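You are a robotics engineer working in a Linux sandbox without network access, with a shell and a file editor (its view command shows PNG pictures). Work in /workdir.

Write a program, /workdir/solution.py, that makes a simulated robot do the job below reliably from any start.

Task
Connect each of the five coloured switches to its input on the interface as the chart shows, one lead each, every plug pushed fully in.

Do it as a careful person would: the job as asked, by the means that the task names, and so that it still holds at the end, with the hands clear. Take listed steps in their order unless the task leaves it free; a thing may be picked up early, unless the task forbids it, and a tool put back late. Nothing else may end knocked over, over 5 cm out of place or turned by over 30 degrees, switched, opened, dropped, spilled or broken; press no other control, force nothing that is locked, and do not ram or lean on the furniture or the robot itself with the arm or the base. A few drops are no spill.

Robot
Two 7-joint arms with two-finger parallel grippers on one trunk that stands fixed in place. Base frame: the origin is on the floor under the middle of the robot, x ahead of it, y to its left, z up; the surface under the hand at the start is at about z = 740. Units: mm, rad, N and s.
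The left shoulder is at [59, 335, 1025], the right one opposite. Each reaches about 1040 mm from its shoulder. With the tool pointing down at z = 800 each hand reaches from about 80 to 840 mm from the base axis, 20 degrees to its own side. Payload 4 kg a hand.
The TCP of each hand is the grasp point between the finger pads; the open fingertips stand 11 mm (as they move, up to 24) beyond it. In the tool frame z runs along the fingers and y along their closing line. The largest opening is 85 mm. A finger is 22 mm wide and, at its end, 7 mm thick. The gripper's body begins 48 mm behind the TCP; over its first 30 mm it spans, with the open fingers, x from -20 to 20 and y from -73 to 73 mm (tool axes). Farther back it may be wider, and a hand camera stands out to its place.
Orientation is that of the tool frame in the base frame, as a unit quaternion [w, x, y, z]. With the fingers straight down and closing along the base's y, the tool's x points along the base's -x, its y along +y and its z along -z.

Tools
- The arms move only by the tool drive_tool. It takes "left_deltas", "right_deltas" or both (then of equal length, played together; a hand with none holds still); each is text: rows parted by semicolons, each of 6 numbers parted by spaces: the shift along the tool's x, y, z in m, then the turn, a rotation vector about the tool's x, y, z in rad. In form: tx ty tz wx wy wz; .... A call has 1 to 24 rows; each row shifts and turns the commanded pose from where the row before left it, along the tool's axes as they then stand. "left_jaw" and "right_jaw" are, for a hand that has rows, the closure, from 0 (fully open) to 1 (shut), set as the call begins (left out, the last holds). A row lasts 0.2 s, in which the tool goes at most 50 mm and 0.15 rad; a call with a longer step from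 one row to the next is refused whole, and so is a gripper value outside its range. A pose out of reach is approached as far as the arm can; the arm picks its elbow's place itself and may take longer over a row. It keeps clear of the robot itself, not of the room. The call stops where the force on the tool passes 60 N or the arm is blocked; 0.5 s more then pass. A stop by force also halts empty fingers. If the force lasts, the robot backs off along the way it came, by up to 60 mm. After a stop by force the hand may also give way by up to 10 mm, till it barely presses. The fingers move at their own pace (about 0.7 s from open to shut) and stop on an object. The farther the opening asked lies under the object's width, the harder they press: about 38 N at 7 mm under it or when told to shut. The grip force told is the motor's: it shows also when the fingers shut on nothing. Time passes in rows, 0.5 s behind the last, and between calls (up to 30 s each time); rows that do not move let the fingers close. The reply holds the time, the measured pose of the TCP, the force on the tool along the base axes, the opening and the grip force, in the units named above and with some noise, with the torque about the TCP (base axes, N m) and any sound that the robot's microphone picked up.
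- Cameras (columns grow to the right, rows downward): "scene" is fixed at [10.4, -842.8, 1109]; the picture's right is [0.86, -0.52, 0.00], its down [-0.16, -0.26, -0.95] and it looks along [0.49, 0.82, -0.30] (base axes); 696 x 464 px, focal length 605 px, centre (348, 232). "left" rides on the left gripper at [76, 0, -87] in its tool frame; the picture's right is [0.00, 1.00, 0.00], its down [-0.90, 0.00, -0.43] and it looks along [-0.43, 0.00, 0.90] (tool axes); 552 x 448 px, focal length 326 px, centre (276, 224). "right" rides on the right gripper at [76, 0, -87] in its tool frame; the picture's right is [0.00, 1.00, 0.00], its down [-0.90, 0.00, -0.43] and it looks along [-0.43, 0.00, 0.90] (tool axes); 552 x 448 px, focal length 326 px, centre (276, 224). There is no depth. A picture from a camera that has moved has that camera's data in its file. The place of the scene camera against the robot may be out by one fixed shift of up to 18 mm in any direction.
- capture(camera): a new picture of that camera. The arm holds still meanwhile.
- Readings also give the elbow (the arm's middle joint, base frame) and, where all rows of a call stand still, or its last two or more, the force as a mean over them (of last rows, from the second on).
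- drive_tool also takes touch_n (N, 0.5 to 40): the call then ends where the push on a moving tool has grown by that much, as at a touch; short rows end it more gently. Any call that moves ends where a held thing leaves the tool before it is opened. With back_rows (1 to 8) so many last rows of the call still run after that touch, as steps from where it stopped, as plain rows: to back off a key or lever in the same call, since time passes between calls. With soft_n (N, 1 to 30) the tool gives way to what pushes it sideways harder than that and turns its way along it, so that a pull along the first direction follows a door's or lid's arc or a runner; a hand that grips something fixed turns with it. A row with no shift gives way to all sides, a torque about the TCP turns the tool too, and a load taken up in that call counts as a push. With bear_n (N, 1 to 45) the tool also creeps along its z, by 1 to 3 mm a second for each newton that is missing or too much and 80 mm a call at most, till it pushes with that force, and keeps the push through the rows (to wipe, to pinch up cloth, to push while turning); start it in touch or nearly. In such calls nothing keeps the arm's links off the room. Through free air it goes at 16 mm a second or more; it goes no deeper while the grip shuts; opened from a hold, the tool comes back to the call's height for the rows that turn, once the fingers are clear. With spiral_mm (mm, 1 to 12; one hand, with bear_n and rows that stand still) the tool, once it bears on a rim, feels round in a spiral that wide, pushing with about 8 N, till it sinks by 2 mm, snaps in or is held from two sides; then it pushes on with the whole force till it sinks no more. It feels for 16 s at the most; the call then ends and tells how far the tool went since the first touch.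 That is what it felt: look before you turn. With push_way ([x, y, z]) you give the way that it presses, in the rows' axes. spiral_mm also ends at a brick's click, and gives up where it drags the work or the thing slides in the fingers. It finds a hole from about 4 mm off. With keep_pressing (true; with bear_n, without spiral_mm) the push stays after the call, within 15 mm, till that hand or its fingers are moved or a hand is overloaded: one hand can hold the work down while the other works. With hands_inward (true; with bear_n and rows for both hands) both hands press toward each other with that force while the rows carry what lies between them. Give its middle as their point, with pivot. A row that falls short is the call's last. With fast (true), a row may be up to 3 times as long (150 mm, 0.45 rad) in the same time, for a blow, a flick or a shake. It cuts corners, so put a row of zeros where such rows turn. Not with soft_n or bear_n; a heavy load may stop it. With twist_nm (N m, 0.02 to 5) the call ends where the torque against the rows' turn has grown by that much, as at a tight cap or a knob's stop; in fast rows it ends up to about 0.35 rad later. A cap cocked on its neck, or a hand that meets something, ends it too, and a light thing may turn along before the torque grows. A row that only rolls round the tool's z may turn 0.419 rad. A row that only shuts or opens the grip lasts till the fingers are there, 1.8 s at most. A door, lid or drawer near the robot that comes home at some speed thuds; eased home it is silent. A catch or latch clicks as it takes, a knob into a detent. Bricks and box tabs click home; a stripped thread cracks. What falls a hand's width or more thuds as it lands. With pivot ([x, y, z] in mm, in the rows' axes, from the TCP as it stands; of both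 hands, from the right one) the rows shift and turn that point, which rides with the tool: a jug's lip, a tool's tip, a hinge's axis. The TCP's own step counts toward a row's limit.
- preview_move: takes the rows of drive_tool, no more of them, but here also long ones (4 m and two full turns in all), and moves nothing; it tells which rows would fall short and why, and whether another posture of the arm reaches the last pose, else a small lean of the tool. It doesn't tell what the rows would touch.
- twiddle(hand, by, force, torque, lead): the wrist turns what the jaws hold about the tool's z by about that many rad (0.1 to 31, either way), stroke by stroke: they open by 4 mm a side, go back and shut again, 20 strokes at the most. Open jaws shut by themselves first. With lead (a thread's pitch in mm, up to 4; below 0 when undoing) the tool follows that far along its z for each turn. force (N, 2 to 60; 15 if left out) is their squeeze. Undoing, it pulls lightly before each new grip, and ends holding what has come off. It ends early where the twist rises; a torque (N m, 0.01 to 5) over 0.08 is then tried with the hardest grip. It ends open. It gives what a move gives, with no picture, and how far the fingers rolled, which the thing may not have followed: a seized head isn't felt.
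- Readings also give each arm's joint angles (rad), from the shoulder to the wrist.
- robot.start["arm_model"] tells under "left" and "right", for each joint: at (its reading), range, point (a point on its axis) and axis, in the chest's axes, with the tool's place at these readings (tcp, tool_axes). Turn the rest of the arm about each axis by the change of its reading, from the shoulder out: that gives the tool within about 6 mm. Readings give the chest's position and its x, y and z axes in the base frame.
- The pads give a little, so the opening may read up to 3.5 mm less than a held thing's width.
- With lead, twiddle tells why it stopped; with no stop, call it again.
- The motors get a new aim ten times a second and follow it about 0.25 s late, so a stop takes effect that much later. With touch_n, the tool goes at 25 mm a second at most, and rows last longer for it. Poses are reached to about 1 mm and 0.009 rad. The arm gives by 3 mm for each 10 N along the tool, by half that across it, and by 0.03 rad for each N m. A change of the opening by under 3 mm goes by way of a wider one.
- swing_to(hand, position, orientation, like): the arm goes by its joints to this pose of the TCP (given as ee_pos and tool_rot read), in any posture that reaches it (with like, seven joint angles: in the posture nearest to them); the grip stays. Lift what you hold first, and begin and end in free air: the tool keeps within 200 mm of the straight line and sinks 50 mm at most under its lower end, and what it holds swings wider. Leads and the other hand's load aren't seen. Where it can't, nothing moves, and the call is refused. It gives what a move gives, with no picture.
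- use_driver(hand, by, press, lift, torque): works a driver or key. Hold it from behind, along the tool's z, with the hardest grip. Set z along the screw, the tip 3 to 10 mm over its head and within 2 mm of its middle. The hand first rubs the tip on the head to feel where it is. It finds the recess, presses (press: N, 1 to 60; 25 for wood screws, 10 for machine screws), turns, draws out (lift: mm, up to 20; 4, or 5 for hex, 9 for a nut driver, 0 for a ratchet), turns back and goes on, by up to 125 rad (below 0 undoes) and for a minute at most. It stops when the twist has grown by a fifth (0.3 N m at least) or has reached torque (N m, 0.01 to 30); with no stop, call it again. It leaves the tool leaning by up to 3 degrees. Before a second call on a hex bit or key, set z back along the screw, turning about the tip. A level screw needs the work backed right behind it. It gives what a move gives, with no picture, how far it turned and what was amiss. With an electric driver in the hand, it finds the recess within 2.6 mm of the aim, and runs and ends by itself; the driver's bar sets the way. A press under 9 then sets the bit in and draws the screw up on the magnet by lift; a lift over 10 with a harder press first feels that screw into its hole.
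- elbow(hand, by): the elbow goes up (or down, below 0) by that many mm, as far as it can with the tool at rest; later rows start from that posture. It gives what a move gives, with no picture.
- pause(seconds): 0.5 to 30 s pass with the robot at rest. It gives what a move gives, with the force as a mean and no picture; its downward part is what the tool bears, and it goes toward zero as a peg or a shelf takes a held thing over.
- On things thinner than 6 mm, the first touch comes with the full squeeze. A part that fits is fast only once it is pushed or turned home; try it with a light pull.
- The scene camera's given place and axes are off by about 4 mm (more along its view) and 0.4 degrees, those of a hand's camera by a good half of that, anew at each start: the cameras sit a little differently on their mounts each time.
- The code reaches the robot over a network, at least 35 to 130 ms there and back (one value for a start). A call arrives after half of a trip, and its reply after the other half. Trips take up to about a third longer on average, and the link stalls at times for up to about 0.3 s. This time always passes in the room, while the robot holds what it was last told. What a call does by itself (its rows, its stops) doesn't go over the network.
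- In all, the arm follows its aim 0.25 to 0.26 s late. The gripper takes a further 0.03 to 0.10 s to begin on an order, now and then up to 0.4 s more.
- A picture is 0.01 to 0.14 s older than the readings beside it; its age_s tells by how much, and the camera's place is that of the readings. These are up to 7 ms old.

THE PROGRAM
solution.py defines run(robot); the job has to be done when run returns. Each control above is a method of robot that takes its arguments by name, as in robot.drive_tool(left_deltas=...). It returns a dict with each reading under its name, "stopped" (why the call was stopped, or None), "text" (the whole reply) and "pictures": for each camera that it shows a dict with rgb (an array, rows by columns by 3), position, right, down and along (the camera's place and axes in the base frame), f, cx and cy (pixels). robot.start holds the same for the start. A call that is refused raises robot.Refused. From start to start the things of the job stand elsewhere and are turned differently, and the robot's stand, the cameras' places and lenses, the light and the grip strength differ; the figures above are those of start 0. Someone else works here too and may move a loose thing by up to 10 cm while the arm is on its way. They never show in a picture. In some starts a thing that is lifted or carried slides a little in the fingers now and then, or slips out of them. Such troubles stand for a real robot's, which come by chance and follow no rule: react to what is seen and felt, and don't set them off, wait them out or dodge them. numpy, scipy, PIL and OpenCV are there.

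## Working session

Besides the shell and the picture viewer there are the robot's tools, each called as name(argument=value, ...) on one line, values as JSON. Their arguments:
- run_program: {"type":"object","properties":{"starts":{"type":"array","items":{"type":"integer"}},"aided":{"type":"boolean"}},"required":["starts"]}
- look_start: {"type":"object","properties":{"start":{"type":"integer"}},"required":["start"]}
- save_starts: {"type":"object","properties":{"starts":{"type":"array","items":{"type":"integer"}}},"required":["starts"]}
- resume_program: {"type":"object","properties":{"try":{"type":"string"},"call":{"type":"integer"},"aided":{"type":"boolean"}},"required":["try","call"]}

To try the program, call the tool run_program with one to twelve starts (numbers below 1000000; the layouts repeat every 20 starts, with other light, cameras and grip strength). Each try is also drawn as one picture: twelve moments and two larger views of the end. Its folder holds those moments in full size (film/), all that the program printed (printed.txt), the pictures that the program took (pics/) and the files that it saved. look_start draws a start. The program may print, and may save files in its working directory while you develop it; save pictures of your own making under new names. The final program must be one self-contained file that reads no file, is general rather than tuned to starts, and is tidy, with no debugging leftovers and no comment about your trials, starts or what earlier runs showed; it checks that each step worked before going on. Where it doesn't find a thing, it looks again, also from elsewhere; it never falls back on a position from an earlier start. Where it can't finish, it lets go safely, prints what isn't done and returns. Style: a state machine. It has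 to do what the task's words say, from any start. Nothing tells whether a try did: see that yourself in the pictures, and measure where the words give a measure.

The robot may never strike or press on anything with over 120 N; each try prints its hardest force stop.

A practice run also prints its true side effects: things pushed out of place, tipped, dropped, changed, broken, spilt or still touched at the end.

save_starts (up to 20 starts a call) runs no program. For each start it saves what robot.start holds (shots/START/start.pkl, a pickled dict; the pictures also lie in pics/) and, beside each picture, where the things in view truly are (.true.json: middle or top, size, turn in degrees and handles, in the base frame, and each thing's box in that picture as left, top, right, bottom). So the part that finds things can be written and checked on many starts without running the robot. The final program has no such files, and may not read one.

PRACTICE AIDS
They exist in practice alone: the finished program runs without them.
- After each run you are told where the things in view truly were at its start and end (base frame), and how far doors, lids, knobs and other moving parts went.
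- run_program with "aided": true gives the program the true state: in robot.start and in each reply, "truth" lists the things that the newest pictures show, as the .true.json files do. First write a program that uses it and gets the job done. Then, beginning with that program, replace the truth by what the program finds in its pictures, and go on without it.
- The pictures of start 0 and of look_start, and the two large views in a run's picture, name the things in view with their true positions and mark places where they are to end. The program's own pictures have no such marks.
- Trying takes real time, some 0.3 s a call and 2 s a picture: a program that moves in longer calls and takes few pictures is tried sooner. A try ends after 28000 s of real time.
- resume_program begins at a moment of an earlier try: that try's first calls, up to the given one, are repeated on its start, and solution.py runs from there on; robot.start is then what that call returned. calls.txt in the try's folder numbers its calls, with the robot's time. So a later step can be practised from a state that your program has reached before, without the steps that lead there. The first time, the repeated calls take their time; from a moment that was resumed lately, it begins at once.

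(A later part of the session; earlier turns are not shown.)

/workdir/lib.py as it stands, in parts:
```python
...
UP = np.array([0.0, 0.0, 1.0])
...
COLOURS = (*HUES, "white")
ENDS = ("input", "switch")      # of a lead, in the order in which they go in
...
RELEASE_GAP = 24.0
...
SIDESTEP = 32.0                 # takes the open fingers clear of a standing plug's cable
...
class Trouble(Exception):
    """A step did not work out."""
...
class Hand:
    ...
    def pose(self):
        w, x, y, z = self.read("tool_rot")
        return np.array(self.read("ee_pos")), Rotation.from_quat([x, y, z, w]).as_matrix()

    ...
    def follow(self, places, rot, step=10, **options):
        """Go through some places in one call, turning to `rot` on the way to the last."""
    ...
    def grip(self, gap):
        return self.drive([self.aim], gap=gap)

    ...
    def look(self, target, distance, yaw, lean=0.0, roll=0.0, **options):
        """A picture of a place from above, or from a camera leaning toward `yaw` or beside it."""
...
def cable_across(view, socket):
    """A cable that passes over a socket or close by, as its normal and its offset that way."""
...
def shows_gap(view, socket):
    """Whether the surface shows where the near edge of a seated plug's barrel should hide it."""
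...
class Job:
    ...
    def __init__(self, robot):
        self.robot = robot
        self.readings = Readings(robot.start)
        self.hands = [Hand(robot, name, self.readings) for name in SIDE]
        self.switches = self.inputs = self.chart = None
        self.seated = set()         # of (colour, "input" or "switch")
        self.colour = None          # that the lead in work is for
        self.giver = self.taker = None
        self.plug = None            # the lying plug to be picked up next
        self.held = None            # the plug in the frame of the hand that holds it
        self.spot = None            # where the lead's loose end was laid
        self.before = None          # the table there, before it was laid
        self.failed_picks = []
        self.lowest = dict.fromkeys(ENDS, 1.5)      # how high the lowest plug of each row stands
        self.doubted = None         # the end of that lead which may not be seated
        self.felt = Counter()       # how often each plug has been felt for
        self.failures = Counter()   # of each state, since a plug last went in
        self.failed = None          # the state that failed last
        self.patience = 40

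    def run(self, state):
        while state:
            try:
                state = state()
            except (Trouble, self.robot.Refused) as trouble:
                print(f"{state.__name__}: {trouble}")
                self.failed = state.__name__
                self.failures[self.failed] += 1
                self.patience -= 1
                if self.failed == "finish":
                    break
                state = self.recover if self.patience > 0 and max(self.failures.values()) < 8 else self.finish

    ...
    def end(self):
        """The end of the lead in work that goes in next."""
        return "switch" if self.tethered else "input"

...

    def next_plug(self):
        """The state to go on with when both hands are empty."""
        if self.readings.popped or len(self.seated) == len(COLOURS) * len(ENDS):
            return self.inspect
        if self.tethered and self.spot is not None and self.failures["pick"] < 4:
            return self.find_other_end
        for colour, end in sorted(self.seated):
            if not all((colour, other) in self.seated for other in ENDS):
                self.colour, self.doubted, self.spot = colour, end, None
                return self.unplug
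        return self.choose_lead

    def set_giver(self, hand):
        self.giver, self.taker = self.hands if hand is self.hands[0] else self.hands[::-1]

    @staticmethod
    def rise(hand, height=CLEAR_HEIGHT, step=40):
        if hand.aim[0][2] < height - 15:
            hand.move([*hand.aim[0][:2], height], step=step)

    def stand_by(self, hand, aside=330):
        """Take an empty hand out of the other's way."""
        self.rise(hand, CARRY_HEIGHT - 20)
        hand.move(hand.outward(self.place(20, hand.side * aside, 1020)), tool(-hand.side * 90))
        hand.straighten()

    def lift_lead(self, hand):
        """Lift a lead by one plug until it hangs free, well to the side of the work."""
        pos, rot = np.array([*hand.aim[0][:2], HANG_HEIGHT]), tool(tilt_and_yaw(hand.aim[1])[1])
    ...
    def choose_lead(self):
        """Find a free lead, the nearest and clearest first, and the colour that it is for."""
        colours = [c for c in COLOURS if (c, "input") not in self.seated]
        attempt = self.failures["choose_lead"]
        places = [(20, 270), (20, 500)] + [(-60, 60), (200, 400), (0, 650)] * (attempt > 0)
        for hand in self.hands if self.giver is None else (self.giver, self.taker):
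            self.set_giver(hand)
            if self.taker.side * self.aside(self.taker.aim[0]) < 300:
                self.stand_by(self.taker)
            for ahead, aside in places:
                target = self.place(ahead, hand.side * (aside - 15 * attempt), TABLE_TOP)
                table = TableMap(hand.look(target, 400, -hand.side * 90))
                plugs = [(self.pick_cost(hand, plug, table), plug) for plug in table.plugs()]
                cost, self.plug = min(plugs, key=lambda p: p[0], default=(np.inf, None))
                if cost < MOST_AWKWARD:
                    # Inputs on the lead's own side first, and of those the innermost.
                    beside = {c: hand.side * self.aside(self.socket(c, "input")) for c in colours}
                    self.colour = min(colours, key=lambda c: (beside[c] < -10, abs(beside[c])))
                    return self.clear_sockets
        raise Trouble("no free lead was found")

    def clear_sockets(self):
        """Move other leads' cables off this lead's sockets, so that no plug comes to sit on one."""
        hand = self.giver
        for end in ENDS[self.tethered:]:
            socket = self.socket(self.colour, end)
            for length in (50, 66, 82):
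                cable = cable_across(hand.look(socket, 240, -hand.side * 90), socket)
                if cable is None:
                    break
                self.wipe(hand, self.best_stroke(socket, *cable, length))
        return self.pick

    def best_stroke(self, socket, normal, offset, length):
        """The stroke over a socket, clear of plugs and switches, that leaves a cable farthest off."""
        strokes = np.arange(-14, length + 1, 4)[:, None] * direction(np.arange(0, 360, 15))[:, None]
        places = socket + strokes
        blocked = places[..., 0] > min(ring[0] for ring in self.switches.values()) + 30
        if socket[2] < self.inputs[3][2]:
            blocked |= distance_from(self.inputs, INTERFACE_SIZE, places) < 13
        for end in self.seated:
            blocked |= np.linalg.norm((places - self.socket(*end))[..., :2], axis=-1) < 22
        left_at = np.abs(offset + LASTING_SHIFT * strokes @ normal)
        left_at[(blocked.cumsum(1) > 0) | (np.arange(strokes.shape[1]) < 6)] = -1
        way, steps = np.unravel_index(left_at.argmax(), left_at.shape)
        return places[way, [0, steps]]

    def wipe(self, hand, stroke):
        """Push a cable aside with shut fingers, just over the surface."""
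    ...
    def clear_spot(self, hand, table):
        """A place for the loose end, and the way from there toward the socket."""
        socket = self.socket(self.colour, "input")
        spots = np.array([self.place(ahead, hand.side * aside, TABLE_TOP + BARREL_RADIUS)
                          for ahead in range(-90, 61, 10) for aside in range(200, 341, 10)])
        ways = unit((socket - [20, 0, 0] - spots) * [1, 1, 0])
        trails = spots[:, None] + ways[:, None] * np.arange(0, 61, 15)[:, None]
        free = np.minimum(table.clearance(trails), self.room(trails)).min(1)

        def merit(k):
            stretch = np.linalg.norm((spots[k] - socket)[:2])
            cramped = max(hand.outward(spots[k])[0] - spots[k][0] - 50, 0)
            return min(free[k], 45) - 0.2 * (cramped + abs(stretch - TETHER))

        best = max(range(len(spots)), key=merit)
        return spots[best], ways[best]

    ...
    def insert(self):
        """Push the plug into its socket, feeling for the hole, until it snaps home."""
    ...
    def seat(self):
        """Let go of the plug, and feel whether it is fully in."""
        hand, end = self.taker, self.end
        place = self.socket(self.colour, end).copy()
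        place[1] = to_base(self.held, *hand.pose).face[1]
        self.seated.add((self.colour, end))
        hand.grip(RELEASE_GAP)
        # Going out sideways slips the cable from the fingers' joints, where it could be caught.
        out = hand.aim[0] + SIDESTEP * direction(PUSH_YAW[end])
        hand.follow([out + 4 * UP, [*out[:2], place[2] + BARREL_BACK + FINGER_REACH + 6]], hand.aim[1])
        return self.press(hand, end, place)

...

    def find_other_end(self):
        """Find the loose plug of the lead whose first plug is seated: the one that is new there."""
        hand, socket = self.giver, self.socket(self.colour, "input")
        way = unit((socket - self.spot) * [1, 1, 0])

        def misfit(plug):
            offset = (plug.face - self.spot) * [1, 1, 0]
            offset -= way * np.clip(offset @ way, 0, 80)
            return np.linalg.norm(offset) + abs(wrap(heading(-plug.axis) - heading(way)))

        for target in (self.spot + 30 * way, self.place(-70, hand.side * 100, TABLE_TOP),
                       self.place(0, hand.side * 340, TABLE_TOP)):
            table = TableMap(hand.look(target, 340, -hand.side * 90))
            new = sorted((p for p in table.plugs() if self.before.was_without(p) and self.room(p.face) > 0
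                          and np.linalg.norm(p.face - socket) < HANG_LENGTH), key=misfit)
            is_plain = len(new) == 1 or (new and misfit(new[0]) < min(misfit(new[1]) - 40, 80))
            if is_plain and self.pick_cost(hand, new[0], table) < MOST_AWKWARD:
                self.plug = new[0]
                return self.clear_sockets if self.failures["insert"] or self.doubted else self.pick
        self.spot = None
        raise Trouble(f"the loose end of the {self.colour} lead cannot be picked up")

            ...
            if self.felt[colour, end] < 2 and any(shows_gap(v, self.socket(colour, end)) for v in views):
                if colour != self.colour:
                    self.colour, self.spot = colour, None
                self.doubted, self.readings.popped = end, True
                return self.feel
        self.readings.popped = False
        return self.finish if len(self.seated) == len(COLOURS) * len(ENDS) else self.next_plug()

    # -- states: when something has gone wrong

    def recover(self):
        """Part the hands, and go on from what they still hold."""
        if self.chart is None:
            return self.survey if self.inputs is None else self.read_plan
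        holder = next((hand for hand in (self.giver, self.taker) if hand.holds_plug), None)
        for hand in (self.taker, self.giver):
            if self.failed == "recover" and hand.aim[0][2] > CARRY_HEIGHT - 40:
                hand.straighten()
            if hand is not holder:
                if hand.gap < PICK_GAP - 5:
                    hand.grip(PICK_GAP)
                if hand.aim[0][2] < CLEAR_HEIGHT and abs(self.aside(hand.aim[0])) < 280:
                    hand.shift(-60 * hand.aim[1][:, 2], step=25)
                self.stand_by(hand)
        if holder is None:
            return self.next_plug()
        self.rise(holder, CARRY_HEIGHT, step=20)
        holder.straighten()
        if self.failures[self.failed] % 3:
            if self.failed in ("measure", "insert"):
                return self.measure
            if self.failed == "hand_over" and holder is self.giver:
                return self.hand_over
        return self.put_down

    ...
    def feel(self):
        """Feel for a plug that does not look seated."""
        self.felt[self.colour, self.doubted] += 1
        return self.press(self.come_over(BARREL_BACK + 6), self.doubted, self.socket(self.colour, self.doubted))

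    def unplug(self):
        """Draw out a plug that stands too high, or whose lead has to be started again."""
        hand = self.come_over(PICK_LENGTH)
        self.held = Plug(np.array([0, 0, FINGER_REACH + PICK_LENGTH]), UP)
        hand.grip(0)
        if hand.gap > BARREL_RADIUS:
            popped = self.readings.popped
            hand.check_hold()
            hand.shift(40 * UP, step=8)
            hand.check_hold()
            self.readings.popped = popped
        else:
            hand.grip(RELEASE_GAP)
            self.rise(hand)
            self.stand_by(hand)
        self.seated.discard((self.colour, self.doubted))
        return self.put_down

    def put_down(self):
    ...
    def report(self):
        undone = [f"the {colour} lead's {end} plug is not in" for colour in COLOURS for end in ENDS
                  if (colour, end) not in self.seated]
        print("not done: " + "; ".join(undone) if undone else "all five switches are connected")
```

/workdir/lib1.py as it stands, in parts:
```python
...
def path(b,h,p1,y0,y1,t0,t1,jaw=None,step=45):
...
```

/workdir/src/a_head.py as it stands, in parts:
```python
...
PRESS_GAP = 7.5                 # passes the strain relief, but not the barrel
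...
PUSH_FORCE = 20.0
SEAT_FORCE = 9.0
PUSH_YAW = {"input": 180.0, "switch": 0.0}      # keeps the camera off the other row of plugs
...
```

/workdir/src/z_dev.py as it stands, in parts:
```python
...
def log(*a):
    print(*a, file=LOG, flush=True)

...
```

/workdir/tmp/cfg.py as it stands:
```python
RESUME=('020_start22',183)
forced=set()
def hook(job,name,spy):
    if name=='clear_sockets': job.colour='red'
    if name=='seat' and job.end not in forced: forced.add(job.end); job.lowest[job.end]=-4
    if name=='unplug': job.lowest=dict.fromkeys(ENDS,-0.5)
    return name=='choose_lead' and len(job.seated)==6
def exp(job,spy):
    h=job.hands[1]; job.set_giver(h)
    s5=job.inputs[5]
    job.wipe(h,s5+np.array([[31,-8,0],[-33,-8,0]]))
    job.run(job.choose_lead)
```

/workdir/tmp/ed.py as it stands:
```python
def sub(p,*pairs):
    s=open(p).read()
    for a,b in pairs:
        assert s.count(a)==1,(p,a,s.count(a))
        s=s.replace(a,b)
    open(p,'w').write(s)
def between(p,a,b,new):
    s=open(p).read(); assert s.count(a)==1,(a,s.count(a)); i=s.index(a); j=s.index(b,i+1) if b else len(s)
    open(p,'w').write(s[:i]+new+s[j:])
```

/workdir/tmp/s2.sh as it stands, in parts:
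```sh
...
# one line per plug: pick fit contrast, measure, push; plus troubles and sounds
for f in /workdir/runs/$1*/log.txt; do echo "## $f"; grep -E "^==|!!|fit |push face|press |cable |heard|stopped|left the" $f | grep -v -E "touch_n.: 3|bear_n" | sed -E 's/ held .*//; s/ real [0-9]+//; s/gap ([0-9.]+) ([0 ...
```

View /workdir/tmp/v.png

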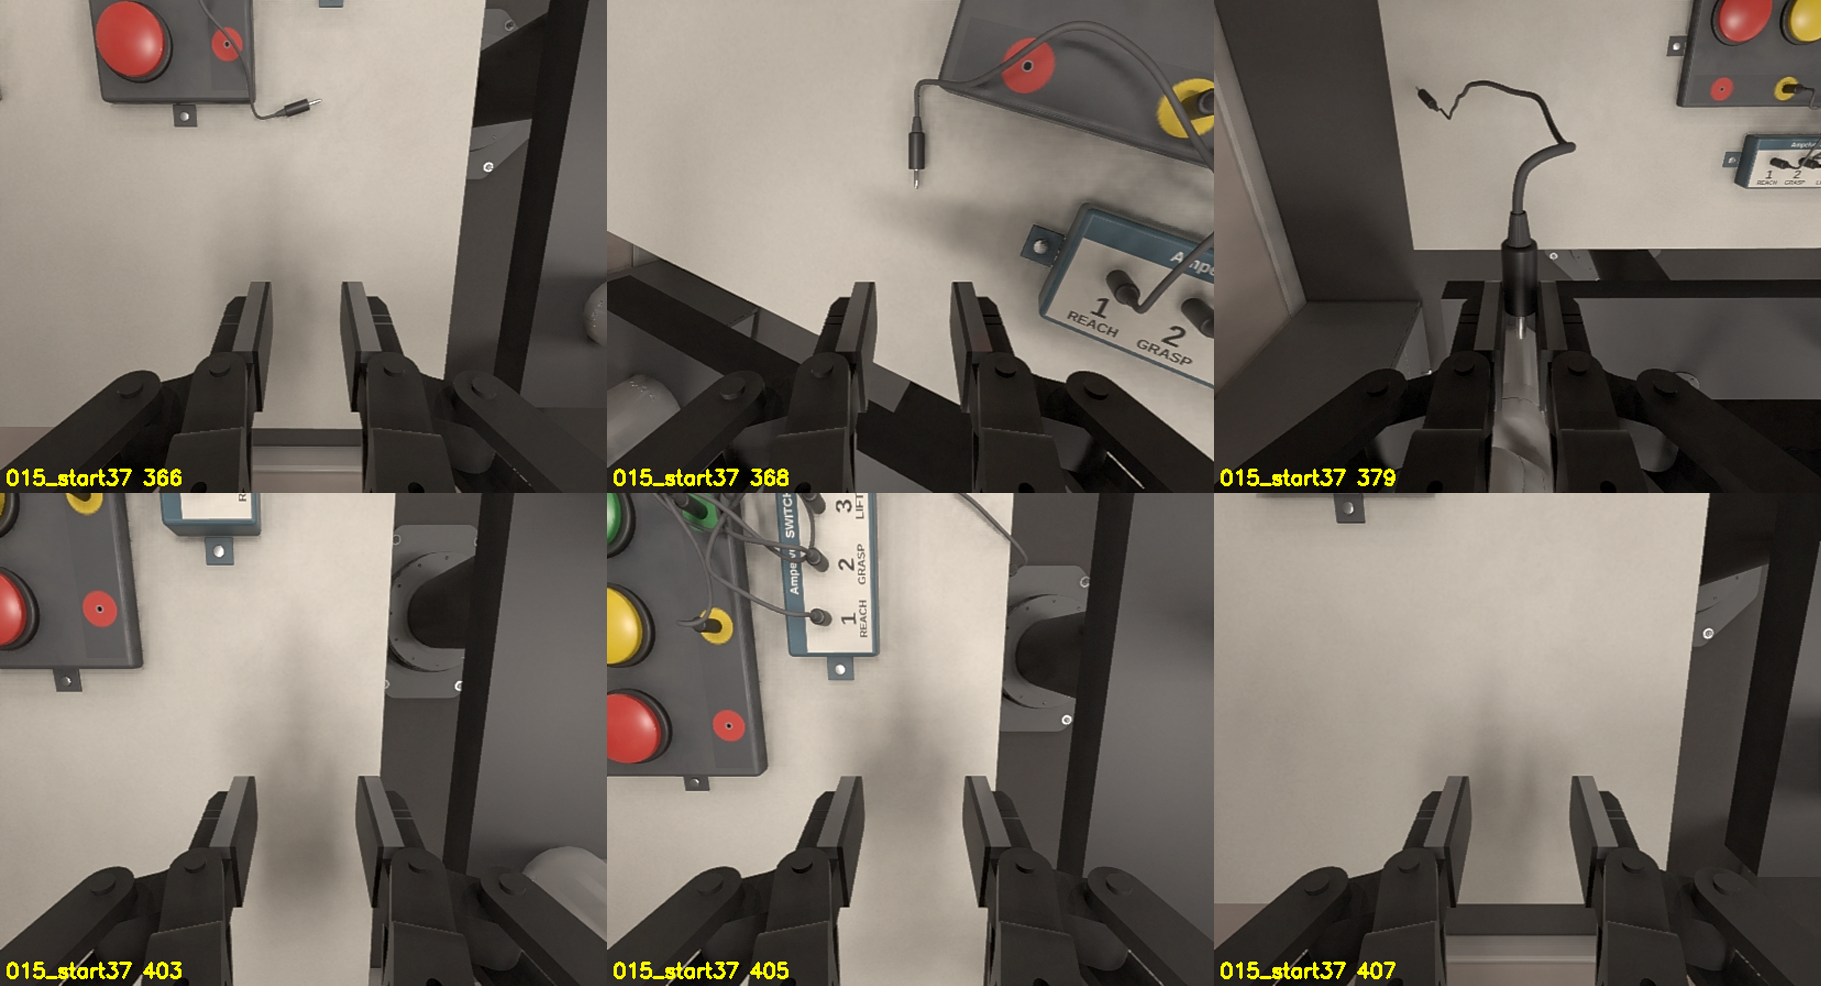

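```bash
cd /workdir && python - <<'E'
import sys; sys.path.insert(0,'/workdir/tmp')
from ed import *
J='src/f_job.py'
between(J,"        self.seated = set()","    def run(self, state)",'''        self.seated = set()         # of (colour, "input" or "switch")
        self.unsure = set()         # those of them that have to be felt for again
        self.proud = set()          # those of them that stand too high
        self.lowest = dict.fromkeys(ENDS, 1.5)      # how high the lowest plug of each row stands
        self.inspected = False
        self.colour = None          # that the lead in work is for
        self.doubted = None         # the end of it to be felt for or drawn out
        self.giver = self.taker = None
        self.plug = None            # the lying plug to be picked up next
        self.held = None            # the plug in the frame of the hand that holds it
        self.spot = None            # where the lead's loose end was laid
        self.before = None          # the table there, before it was laid
        self.failed_picks = []
        self.failures = Counter()   # of each state, since a plug last went in
        self.failed = None          # the state that failed last
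        self.patience = 40

''')
between(J,"    def next_plug(self):","    def set_giver",'''    def next_plug(self):
        """The state to go on with when both hands are empty."""
        if self.readings.popped:
            self.unsure, self.readings.popped = set(self.seated), False
        complete = len(self.seated) == len(COLOURS) * len(ENDS)
        halves = {(colour, end) for colour, end in self.seated
                  if not all((colour, other) in self.seated for other in ENDS)}
        unsure = {end for end in self.unsure & self.seated if complete or end[0] == self.colour}
        if self.proud:
            return self.turn_to(min(self.proud), self.unplug)
        if unsure:
            return self.turn_to(min(unsure), self.feel)
        if self.tethered and self.spot is not None and self.failures["pick"] < 4:
            return self.find_other_end
        if halves:
            return self.turn_to(min(halves), self.unplug)
        if not complete:
            return self.choose_lead
        return self.finish if self.inspected else self.inspect

    def turn_to(self, end, state):
        """Make that standing plug the one that a state works on."""
        if end[0] != self.colour:
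            self.spot = None
        self.colour, self.doubted = end
        return state

''')
between(J,"    def clear_sockets(self):","    def best_stroke",'''    def clear_socket(self):
        """Move cables off the next socket, so that the plug does not come to sit on one."""
        hand, socket = self.giver, self.socket(self.colour, self.end)
        for length in (50, 66, 82):
            cable = cable_across(hand.look(socket, 240, -hand.side * 90), socket)
            if cable is None:
                break
            self.wipe(hand, self.best_stroke(socket, *cable, length))
        return self.pick

''')
sub(J,("                    return self.clear_sockets\n","                    return self.clear_socket\n"),
 ('return self.clear_sockets if self.failures["insert"] or self.doubted else self.pick','return self.clear_socket'),
 ("for ahead in range(-90, 61, 10)","for ahead in range(-70, 61, 10)"),
 ("        self.seated.add((self.colour, end))\n","        self.seated.add((self.colour, end))\n        self.unsure.add((self.colour, end))\n        self.inspected = False\n"))
between(J,"        hand.grip(RELEASE_GAP)\n        hand.follow([back + 3","    def find_other_end",'''        self.unsure.discard((self.colour, end))
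        hand.grip(RELEASE_GAP)
        hand.follow([back + 3 * UP, back + SIDESTEP * rot[:, 0] + 12 * UP], rot)
        self.rise(hand, step=35)
        self.stand_by(hand)
        if height < -8:
            self.seated.discard((self.colour, end))
            raise Trouble(f"the {self.colour} lead's {end} plug did not stay in")
        self.lowest[end] = min(height, self.lowest[end])
        if height > self.lowest[end] + 1.3:
            self.proud.add((self.colour, end))
            raise Trouble(f"the {self.colour} lead's {end} plug stands too high")
        self.failures.clear()
        return self.next_plug()

''')
between(J,"        for colour, end in sorted(self.seated):\n            if self.felt","    # -- states: when",'''        self.unsure |= {end for end in self.seated for view in views if shows_gap(view, self.socket(*end))}
        self.inspected = True
        return self.next_plug()

''')
sub(J,("        self.felt[self.colour, self.doubted] += 1\n",""),
('''        """Feel for a plug that does not look seated."""''','''        """Feel for a plug that may have come out."""'''),
('''        self.seated.discard((self.colour, self.doubted))
''','''        self.seated.discard((self.colour, self.doubted))
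        self.proud.discard((self.colour, self.doubted))
'''),
('''        if self.failures[self.failed] % 3:
            if self.failed in ("measure", "insert"):
''','''        if self.failures[self.failed] % 3:
            if self.failed == "insert":
'''),
("if (colour, end) not in self.seated]\n        print","if (colour, end) not in self.seated - self.proud]\n        print"),
("plug is not in\" for","plug is not fully in\" for"))
sub('src/z_dev.py',("clear_sockets","clear_socket"))
E
cp tmp/cfg0.py tmp/cfg.py; ./build.sh z_dev.py; python -m pyflakes lib.py 2>&1 | head; sed -n '/def seat/,/def find_other/p' src/f_job.py
```

```text
python3.13: No module named pyflakes
    def seat(self):
        """Let go of the plug, and feel whether it is fully in."""
        hand, end = self.taker, self.end
        place = self.socket(self.colour, end).copy()
        place[1] = to_base(self.held, *hand.pose).face[1]
        self.seated.add((self.colour, end))
        self.unsure.add((self.colour, end))
        self.inspected = False
        hand.grip(RELEASE_GAP)
        # Going out sideways slips the cable from the fingers' joints, where it could be caught.
        out = hand.aim[0] + SIDESTEP * direction(PUSH_YAW[end])
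        hand.follow([out + 4 * UP, [*out[:2], place[2] + BARREL_BACK + FINGER_REACH + 6]], hand.aim[1])
        return self.press(hand, end, place)

    def press(self, hand, end, place):
        """Press on the back of a standing plug's barrel, and go on by how high it stands."""
        back, rot = place + (BARREL_BACK + FINGER_REACH) * UP, tool(PUSH_YAW[end])
        hand.move(back + 6 * UP, rot, step=10)
        hand.settle()
        hand.grip(PRESS_GAP)
        hand.drive([hand.aim] * 8, bear_n=SEAT_FORCE)
        height = hand.pose[0][2] - back[2] + 0.7 * (hand.gap - PRESS_GAP)
        self.unsure.discard((self.colour, end))
        hand.grip(RELEASE_GAP)
        hand.follow([back + 3 * UP, back + SIDESTEP * rot[:, 0] + 12 * UP], rot)
        self.rise(hand, step=35)
        self.stand_by(hand)
        if height < -8:
            self.seated.discard((self.colour, end))
            raise Trouble(f"the {self.colour} lead's {end} plug did not stay in")
        self.lowest[end] = min(height, self.lowest[end])
        if height > self.lowest[end] + 1.3:
            self.proud.add((self.colour, end))
            raise Trouble(f"the {self.colour} lead's {end} plug stands too high")
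        self.failures.clear()
        return self.next_plug()

    def find_other_end(self):
```

```bash
cd /workdir && python - <<'E'
import sys; sys.path.insert(0,'/workdir/tmp')
from ed import *
J='src/f_job.py'
sub(J,('''        height = hand.pose[0][2] - back[2] + 0.7 * (hand.gap - PRESS_GAP)
''','''        forced_apart = hand.gap - PRESS_GAP         # by the rounded edge of the barrel
        height = hand.pose[0][2] - back[2] + 0.7 * forced_apart
'''),
('''        if height < -8:
            self.seated.discard((self.colour, end))
            raise Trouble(f"the {self.colour} lead's {end} plug did not stay in")
        self.lowest[end] = min(height, self.lowest[end])
''','''        if forced_apart < 2:
            if height < -5:
                self.seated.discard((self.colour, end))
                raise Trouble(f"the {self.colour} lead's {end} plug did not stay in")
            self.lowest[end] = min(height, self.lowest[end])
'''))
sub('src/a_head.py',("SEAT_FORCE = 9.0","SEAT_FORCE = 8.0"))
E
./build.sh z_dev.py
```

```text
(no output)
```

run_program(starts=[57,44])

```text
start 57: the program crashed; ended at 905 s after 543 calls; force stops 0; side effects: sw lead5 b is still touched; sw lead5 is still touched; picture: runs/024_start57/film.png
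truly, at the start (base frame, mm): jack lead middle [595.0, 237.0, 742.0]; jack plug middle [482.0, 276.0, 746.0], turned 70.0 degrees; jack plug middle [476.0, 236.0, 746.0], turned 45.0 degrees; jack lead middle [424.0, 139.0, 742.0]; jack plug middle [317.0, 147.0, 746.0], turned 61.0 degrees; jack plug middle [306.0, 108.0, 746.0], turned 57.0 degrees; jack lead middle [424.0, 61.0, 742.0]; jack plug middle [343.0, 51.0, 746.0], turned 43.0 degrees; jack plug middle [324.0, 16.0, 746.0], turned 37.0 degrees; jack lead middle [543.0, -382.0, 742.0]; jack plug middle [431.0, -335.0, 746.0], turned 74.0 degrees; jack plug middle [426.0, -375.0, 746.0], turned 68.0 degrees; jack lead middle [436.0, -399.0, 742.0]; jack plug middle [334.0, -350.0, 746.0], turned 101.0 degrees; jack plug middle [354.0, -384.0, 746.0], turned 83.0 degrees; blue access switch middle [592.0, -205.0, 780.0], slid to -0.0 (shut 0.0, open 3.0)
truly, at the end (base frame, mm): jack lead middle [446.0, -59.0, 810.0]; jack plug middle [508.0, -120.0, 775.0], turned 176.0 degrees; jack plug middle [414.0, -40.0, 785.0], turned 178.0 degrees; jack lead middle [435.0, -119.0, 804.0]; jack plug middle [508.0, -205.0, 775.0], turned 169.0 degrees; jack plug middle [414.0, -80.0, 785.0], turned 178.0 degrees; jack lead middle [452.0, -181.0, 821.0]; jack plug middle [414.0, -120.0, 785.0], turned -180.0 degrees; jack plug middle [508.0, -290.0, 774.0], turned 179.0 degrees; jack lead middle [400.0, -339.0, 749.0]; jack plug middle [408.0, -353.0, 749.0], turned -114.0 degrees; jack lead middle [391.0, -233.0, 842.0]; jack plug middle [405.0, -254.0, 748.0], turned 65.0 degrees; jack plug middle [410.0, -161.0, 888.0], turned -29.0 degrees; green access switch middle [592.0, -120.0, 780.0], slid to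 -0.0 (shut 0.0, open 3.0); blue access switch middle [592.0, -205.0, 780.0], slid to -0.0 (shut 0.0, open 3.0)
truly, parts that move: blue access switch slides from 0 (shut) to 3 (open) mm: -0 at the start, -0 to -0 on the way, -0 at the end; yellow access switch slides from 0 (shut) to 3 (open) mm: -0 at the start, -0 to -0 on the way, -0 at the end; white access switch slides from 0 (shut) to 3 (open) mm: -0 at the start, -0 to -0 on the way, -0 at the end; red access switch slides from 0 (shut) to 3 (open) mm: -0 at the start, -0 to -0 on the way, -0 at the end; green access switch slides from 0 (shut) to 3 (open) mm: -0 at the start, -0 to -0 on the way, -0 at the end
chart: {'green': 1, 'blue': 2, 'white': 3, 'yellow': 4, 'red': 5}
pick: the plug is no longer where it was
pick: the plug is no longer where it was
pick: the plug is no longer where it was
find_other_end: the loose end of the yellow lead cannot be picked up
pick: the plug is no longer where it was
pick: the plug is no longer where it was
pick: the plug is no longer where it was
find_other_end: the loose end of the yellow lead cannot be picked up
hand_over: the right hand did not get to [ 379. -244.  932.]
find_other_end: the loose end of the yellow lead cannot be picked up
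unplug: the right hand did not get to [ 414. -160.  849.]
Traceback (most recent call last):
  File "solution.py", line 1328, in run
    exp(job, spy) if 'exp' in globals() else job.run(getattr(job, first))
                                             ~~~~~~~^^^^^^^^^^^^^^^^^^^^^
  File "solution.py", line 770, in run
    state = state()
  File "solution.py", line 1320, in g
    return f()
  File "solution.py", line 1219, in put_down
    pos = spot - rot @ self.held.face
          ~~~~~^~~~~~~~~~~~~~~~~~~~~~
TypeError: unsupported operand type(s) for -: 'NoneType' and 'float'

start 44: the program ran to its end; ended at 155 s after 130 calls; force stops 0; side effects: sw lead3 a is still touched; sw lead3 is still touched; picture: runs/024_start44/film.png
truly, at the start (base frame, mm): jack lead middle [378.0, 440.0, 742.0]; jack lead middle [529.0, 333.0, 742.0]; jack plug middle [411.0, 354.0, 746.0], turned 80.0 degrees; jack plug middle [411.0, 314.0, 746.0], turned 54.0 degrees; jack lead middle [435.0, 214.0, 743.0]; jack plug middle [385.0, 181.0, 746.0], turned 41.0 degrees; jack plug middle [363.0, 147.0, 746.0], turned 22.0 degrees; jack lead middle [522.0, -266.0, 744.0]; jack plug middle [400.0, -265.0, 746.0], turned 104.0 degrees; jack plug middle [418.0, -301.0, 746.0], turned 107.0 degrees; jack lead middle [544.0, -307.0, 742.0]; jack plug middle [437.0, -360.0, 746.0], turned 116.0 degrees; jack plug middle [461.0, -392.0, 746.0], turned 90.0 degrees; red access switch middle [542.0, 150.0, 780.0], slid to -0.0 (shut 0.0, open 3.0); white access switch middle [542.0, -190.0, 780.0], slid to -0.0 (shut 0.0, open 3.0); yellow access switch middle [542.0, 65.0, 780.0], slid to -0.0 (shut 0.0, open 3.0)
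truly, at the end (base frame, mm): jack lead middle [378.0, 440.0, 742.0]; jack plug middle [259.0, 433.0, 746.0], turned 93.0 degrees; jack plug middle [268.0, 394.0, 746.0], turned 67.0 degrees; jack lead middle [361.0, -108.0, 857.0]; jack plug middle [359.0, -203.0, 943.0], turned -34.0 degrees; jack plug middle [314.0, -62.0, 746.0], turned 6.0 degrees; jack lead middle [522.0, -266.0, 744.0]; jack plug middle [400.0, -265.0, 746.0], turned 104.0 degrees; jack plug middle [418.0, -301.0, 746.0], turned 107.0 degrees; jack lead middle [544.0, -307.0, 742.0]; jack plug middle [437.0, -360.0, 746.0], turned 116.0 degrees; jack plug middle [461.0, -392.0, 746.0], turned 90.0 degrees; white access switch middle [542.0, -190.0, 780.0], slid to -0.0 (shut 0.0, open 3.0); blue access switch middle [542.0, -105.0, 780.0], slid to -0.0 (shut 0.0, open 3.0); green access switch middle [542.0, -20.0, 780.0], slid to -0.0 (shut 0.0, open 3.0); yellow access switch middle [542.0, 65.0, 780.0], slid to -0.0 (shut 0.0, open 3.0)
truly, parts that move: red access switch slides from 0 (shut) to 3 (open) mm: -0 at the start, -0 to -0 on the way, -0 at the end; white access switch slides from 0 (shut) to 3 (open) mm: -0 at the start, -0 to -0 on the way, -0 at the end; yellow access switch slides from 0 (shut) to 3 (open) mm: -0 at the start, -0 to -0 on the way, -0 at the end; blue access switch slides from 0 (shut) to 3 (open) mm: -0 at the start, -0 to -0 on the way, -0 at the end; green access switch slides from 0 (shut) to 3 (open) mm: -0 at the start, -0 to -0 on the way, -0 at the end
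chart: {'green': 1, 'blue': 2, 'white': 3, 'yellow': 4, 'red': 5}
insert: the right hand did not get to [363. -20. 920.]
insert: the right hand did not get to [361. -20. 920.]
insert: the right hand did not get to [362. -20. 920.]
put_down: the right hand did not get to [ 361.  -10. 1205.]
put_down: the right hand did not get to [ 334. -224.  919.]
put_down: the right hand did not get to [ 334. -224.  919.]
put_down: the right hand did not get to [ 334. -224.  919.]
put_down: the right hand did not get to [ 334. -224.  919.]
put_down: the right hand did not get to [ 334. -224.  919.]
put_down: the right hand did not get to [ 334. -224.  919.]
put_down: the right hand did not get to [ 334. -224.  919.]
finish: the right hand did not get to [ 334. -224.  919.]
not done: the red lead's input plug is not fully in; the red lead's switch plug is not fully in; the yellow lead's input plug is not fully in; the yellow lead's switch plug is not fully in; the green lead's input plug is not fully in; the green lead's switch plug is not fully in; the blue lead's input plug is not fully in; the blue lead's switch plug is not fully in; the white lead's input plug is not fully in; the white lead's switch plug is not fully in
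seated 0 calls 120 real 426
```

```bash
cd /workdir && cat > tmp/s3.py <<'E'
# s3.py run : compact one line per plug
import sys,re,glob
for d in sorted(glob.glob(f'/workdir/runs/{sys.argv[1]}*')):
    print('##',d[14:],end='')
    for l in open(d+'/log.txt'):
        w=l.split()
        if l.startswith('=='):
            if w[1] in('choose_lead','find_other_end','recover','inspect','feel','unplug','put_down'): print(('\n' if w[1] in('choose_lead','find_other_end','inspect') else ' ')+w[1][:6].upper()+w[2],end='')
            elif w[1]=='pick': print(f' {w[5]}/{w[6][:2]}{w[2]}',end='')
            elif w[1] in('hand_over','insert'): print(f' {w[1][:4]}{w[2]}',end='')
        elif '!!' in l: print(' !!'+l.strip()[11:70],end='')
        elif w and w[0]=='fit': m=re.search(r'moved \[(.*?)\] turned (\S+) c \[(.*)\]',l); print(f" t{float(m[2]):.0f}c{min(map(float,m[3].split(','))):.2f}".replace('c0','c'),end='')
        elif w and w[0]=='cable' and w[1]!='None': print(' CABLE%.1f'%float(re.search(r'float64\((.*?)\)',l)[1]),end='')
        elif w and w[0]=='push': m=re.search(r'\[(.*?)\] (\w+) .*?(-?[\d.]+)\]\'',l); print(' push[%s]%s%s'%(' '.join(m[1].split()),'' if m[2]=='True' else 'NOSNAP',m[3]) if m else ' push?'+l.strip()[16:],end='')
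        elif w and w[0]=='press': m=re.search(r'(-?[\d.]+) *\] g (\S+)',l); print(f' H{m[1]}g{m[2]}',end='')
        elif re.search('heard: (pop|thud)|left the|force on the tool passed|blocked',l): print(' <%s %s>'%(w[0],re.search('heard: [a-z, ]*|left the|force on the tool passed[^(]*|blocked',l)[0]),end='')
    print()
E
python tmp/s3.py 024
```

```text
## 024_start44
CHOOSE@19 white/in@23 t1c.50 hand@39 t5c.48 t4c.48 inse@52 !!'the right hand did not get to [363. -20. 920.]') RECOVE@55 t3c.51 t3c.52 inse@63 !!'the right hand did not get to [361. -20. 920.]') RECOVE@66 t0c.50 t2c.50 inse@74 !!'the right hand did not get to [362. -20. 920.]') RECOVE@77 PUT_DO@79 !!'the right hand did not get to [ 361.  -10. 1205.]') RECOVE@82 PUT_DO@84 !!'the right hand did not get to [ 334. -224.  919.]') RECOVE@87 PUT_DO@89 !!'the right hand did not get to [ 334. -224.  919.]') RECOVE@92 PUT_DO@94 !!'the right hand did not get to [ 334. -224.  919.]') RECOVE@97 PUT_DO@99 !!'the right hand did not get to [ 334. -224.  919.]') RECOVE@102 PUT_DO@104 !!'the right hand did not get to [ 334. -224.  919.]') RECOVE@107 PUT_DO@109 !!'the right hand did not get to [ 334. -224.  919.]') RECOVE@112 PUT_DO@114 !!'the right hand did not get to [ 334. -224.  919.]') PUT_DO@117 !!'the right hand did not get to [ 334. -224.  919.]') !!'the right hand did not get to [ 334. -224.  919.]')
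## 024_start57
CHOOSE@19 white/in@23 t0c.49 hand@38 t0c.73 inse@48 push[1. 0.3 -0.]-5.5 H0.6g7.7
FIND_O@61 white/sw@65 t2c.52 hand@74 t2c.74 inse@85 push[-0.2 0.1 0.3]-5.8 H0.8g7.4
CHOOSE@98 blue/in@102 t1c.50 hand@119 t2c.73 inse@129 push[1.2 -0.1 0.1]-5.9 H0.7g7.7
FIND_O@141 blue/sw@145 t2c.49 hand@154 t1c.74 inse@164 push[0.5 -0.3 0.2]-5.9 H0.9g7.6
CHOOSE@177 green/in@181 t0c.49 hand@197 t1c.72 inse@208 push[1. 0.1 0.]-5.9 H0.7g7.7
FIND_O@220 green/sw@224 t2c.45 hand@233 t2c.74 inse@244 push[0.8 -0.1 0.6]-5.7 H0.9g7.7
CHOOSE@257 yellow/in@265 t1c.41 hand@280 t0c.66 inse@291 push[0.1 0. -0.1]-5.5 H0.7g7.7
FIND_O@303 yellow/sw@307 t2c.19 !!'the plug is no longer where it was') RECOVE@311
FIND_O@314 yellow/sw@318 t3c.22 !!'the plug is no longer where it was') RECOVE@322
FIND_O@325 yellow/sw@329 t2c.23 !!'the plug is no longer where it was') RECOVE@333
FIND_O@336 !!'the loose end of the yellow lead cannot be picked up') RECOVE@342 UNPLUG@344 <[350] heard: pop> PUT_DO@350
CHOOSE@360 yellow/in@364 t1c.46 hand@379 t6c.66 inse@389 push[0.2 -0.1 -0.3]-5.9 H0.4g7.4
FIND_O@401 yellow/sw@405 t5c.21 !!'the plug is no longer where it was') RECOVE@409
FIND_O@412 yellow/sw@416 t4c.23 !!'the plug is no longer where it was') RECOVE@420
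FIND_O@423 yellow/sw@427 t3c.18 !!'the plug is no longer where it was') RECOVE@431
FIND_O@434 !!'the loose end of the yellow lead cannot be picked up') RECOVE@440 UNPLUG@442 <[448] heard: pop> PUT_DO@448 <[457] heard: thud>
CHOOSE@458 CABLE-7.7 yellow/in@470 t3c.50 hand@485 t0c.70 inse@496 push[-0.5 0.1 2.]-5.8 H0.8g7.6
FIND_O@508 yellow/sw@512 t4c.38 hand@521 <[522] left the> !!'the right hand did not get to [ 379. -244.  932.]') RECOVE@522
FIND_O@526 !!'the loose end of the yellow lead cannot be picked up') RECOVE@532 UNPLUG@534 <[541] left the> !!'the right hand did not get to [ 414. -160.  849.]') RECOVE@541 <[543] heard: pop> PUT_DO@543 !!r("unsupported operand type(s) for -: 'NoneType' and 'float
```

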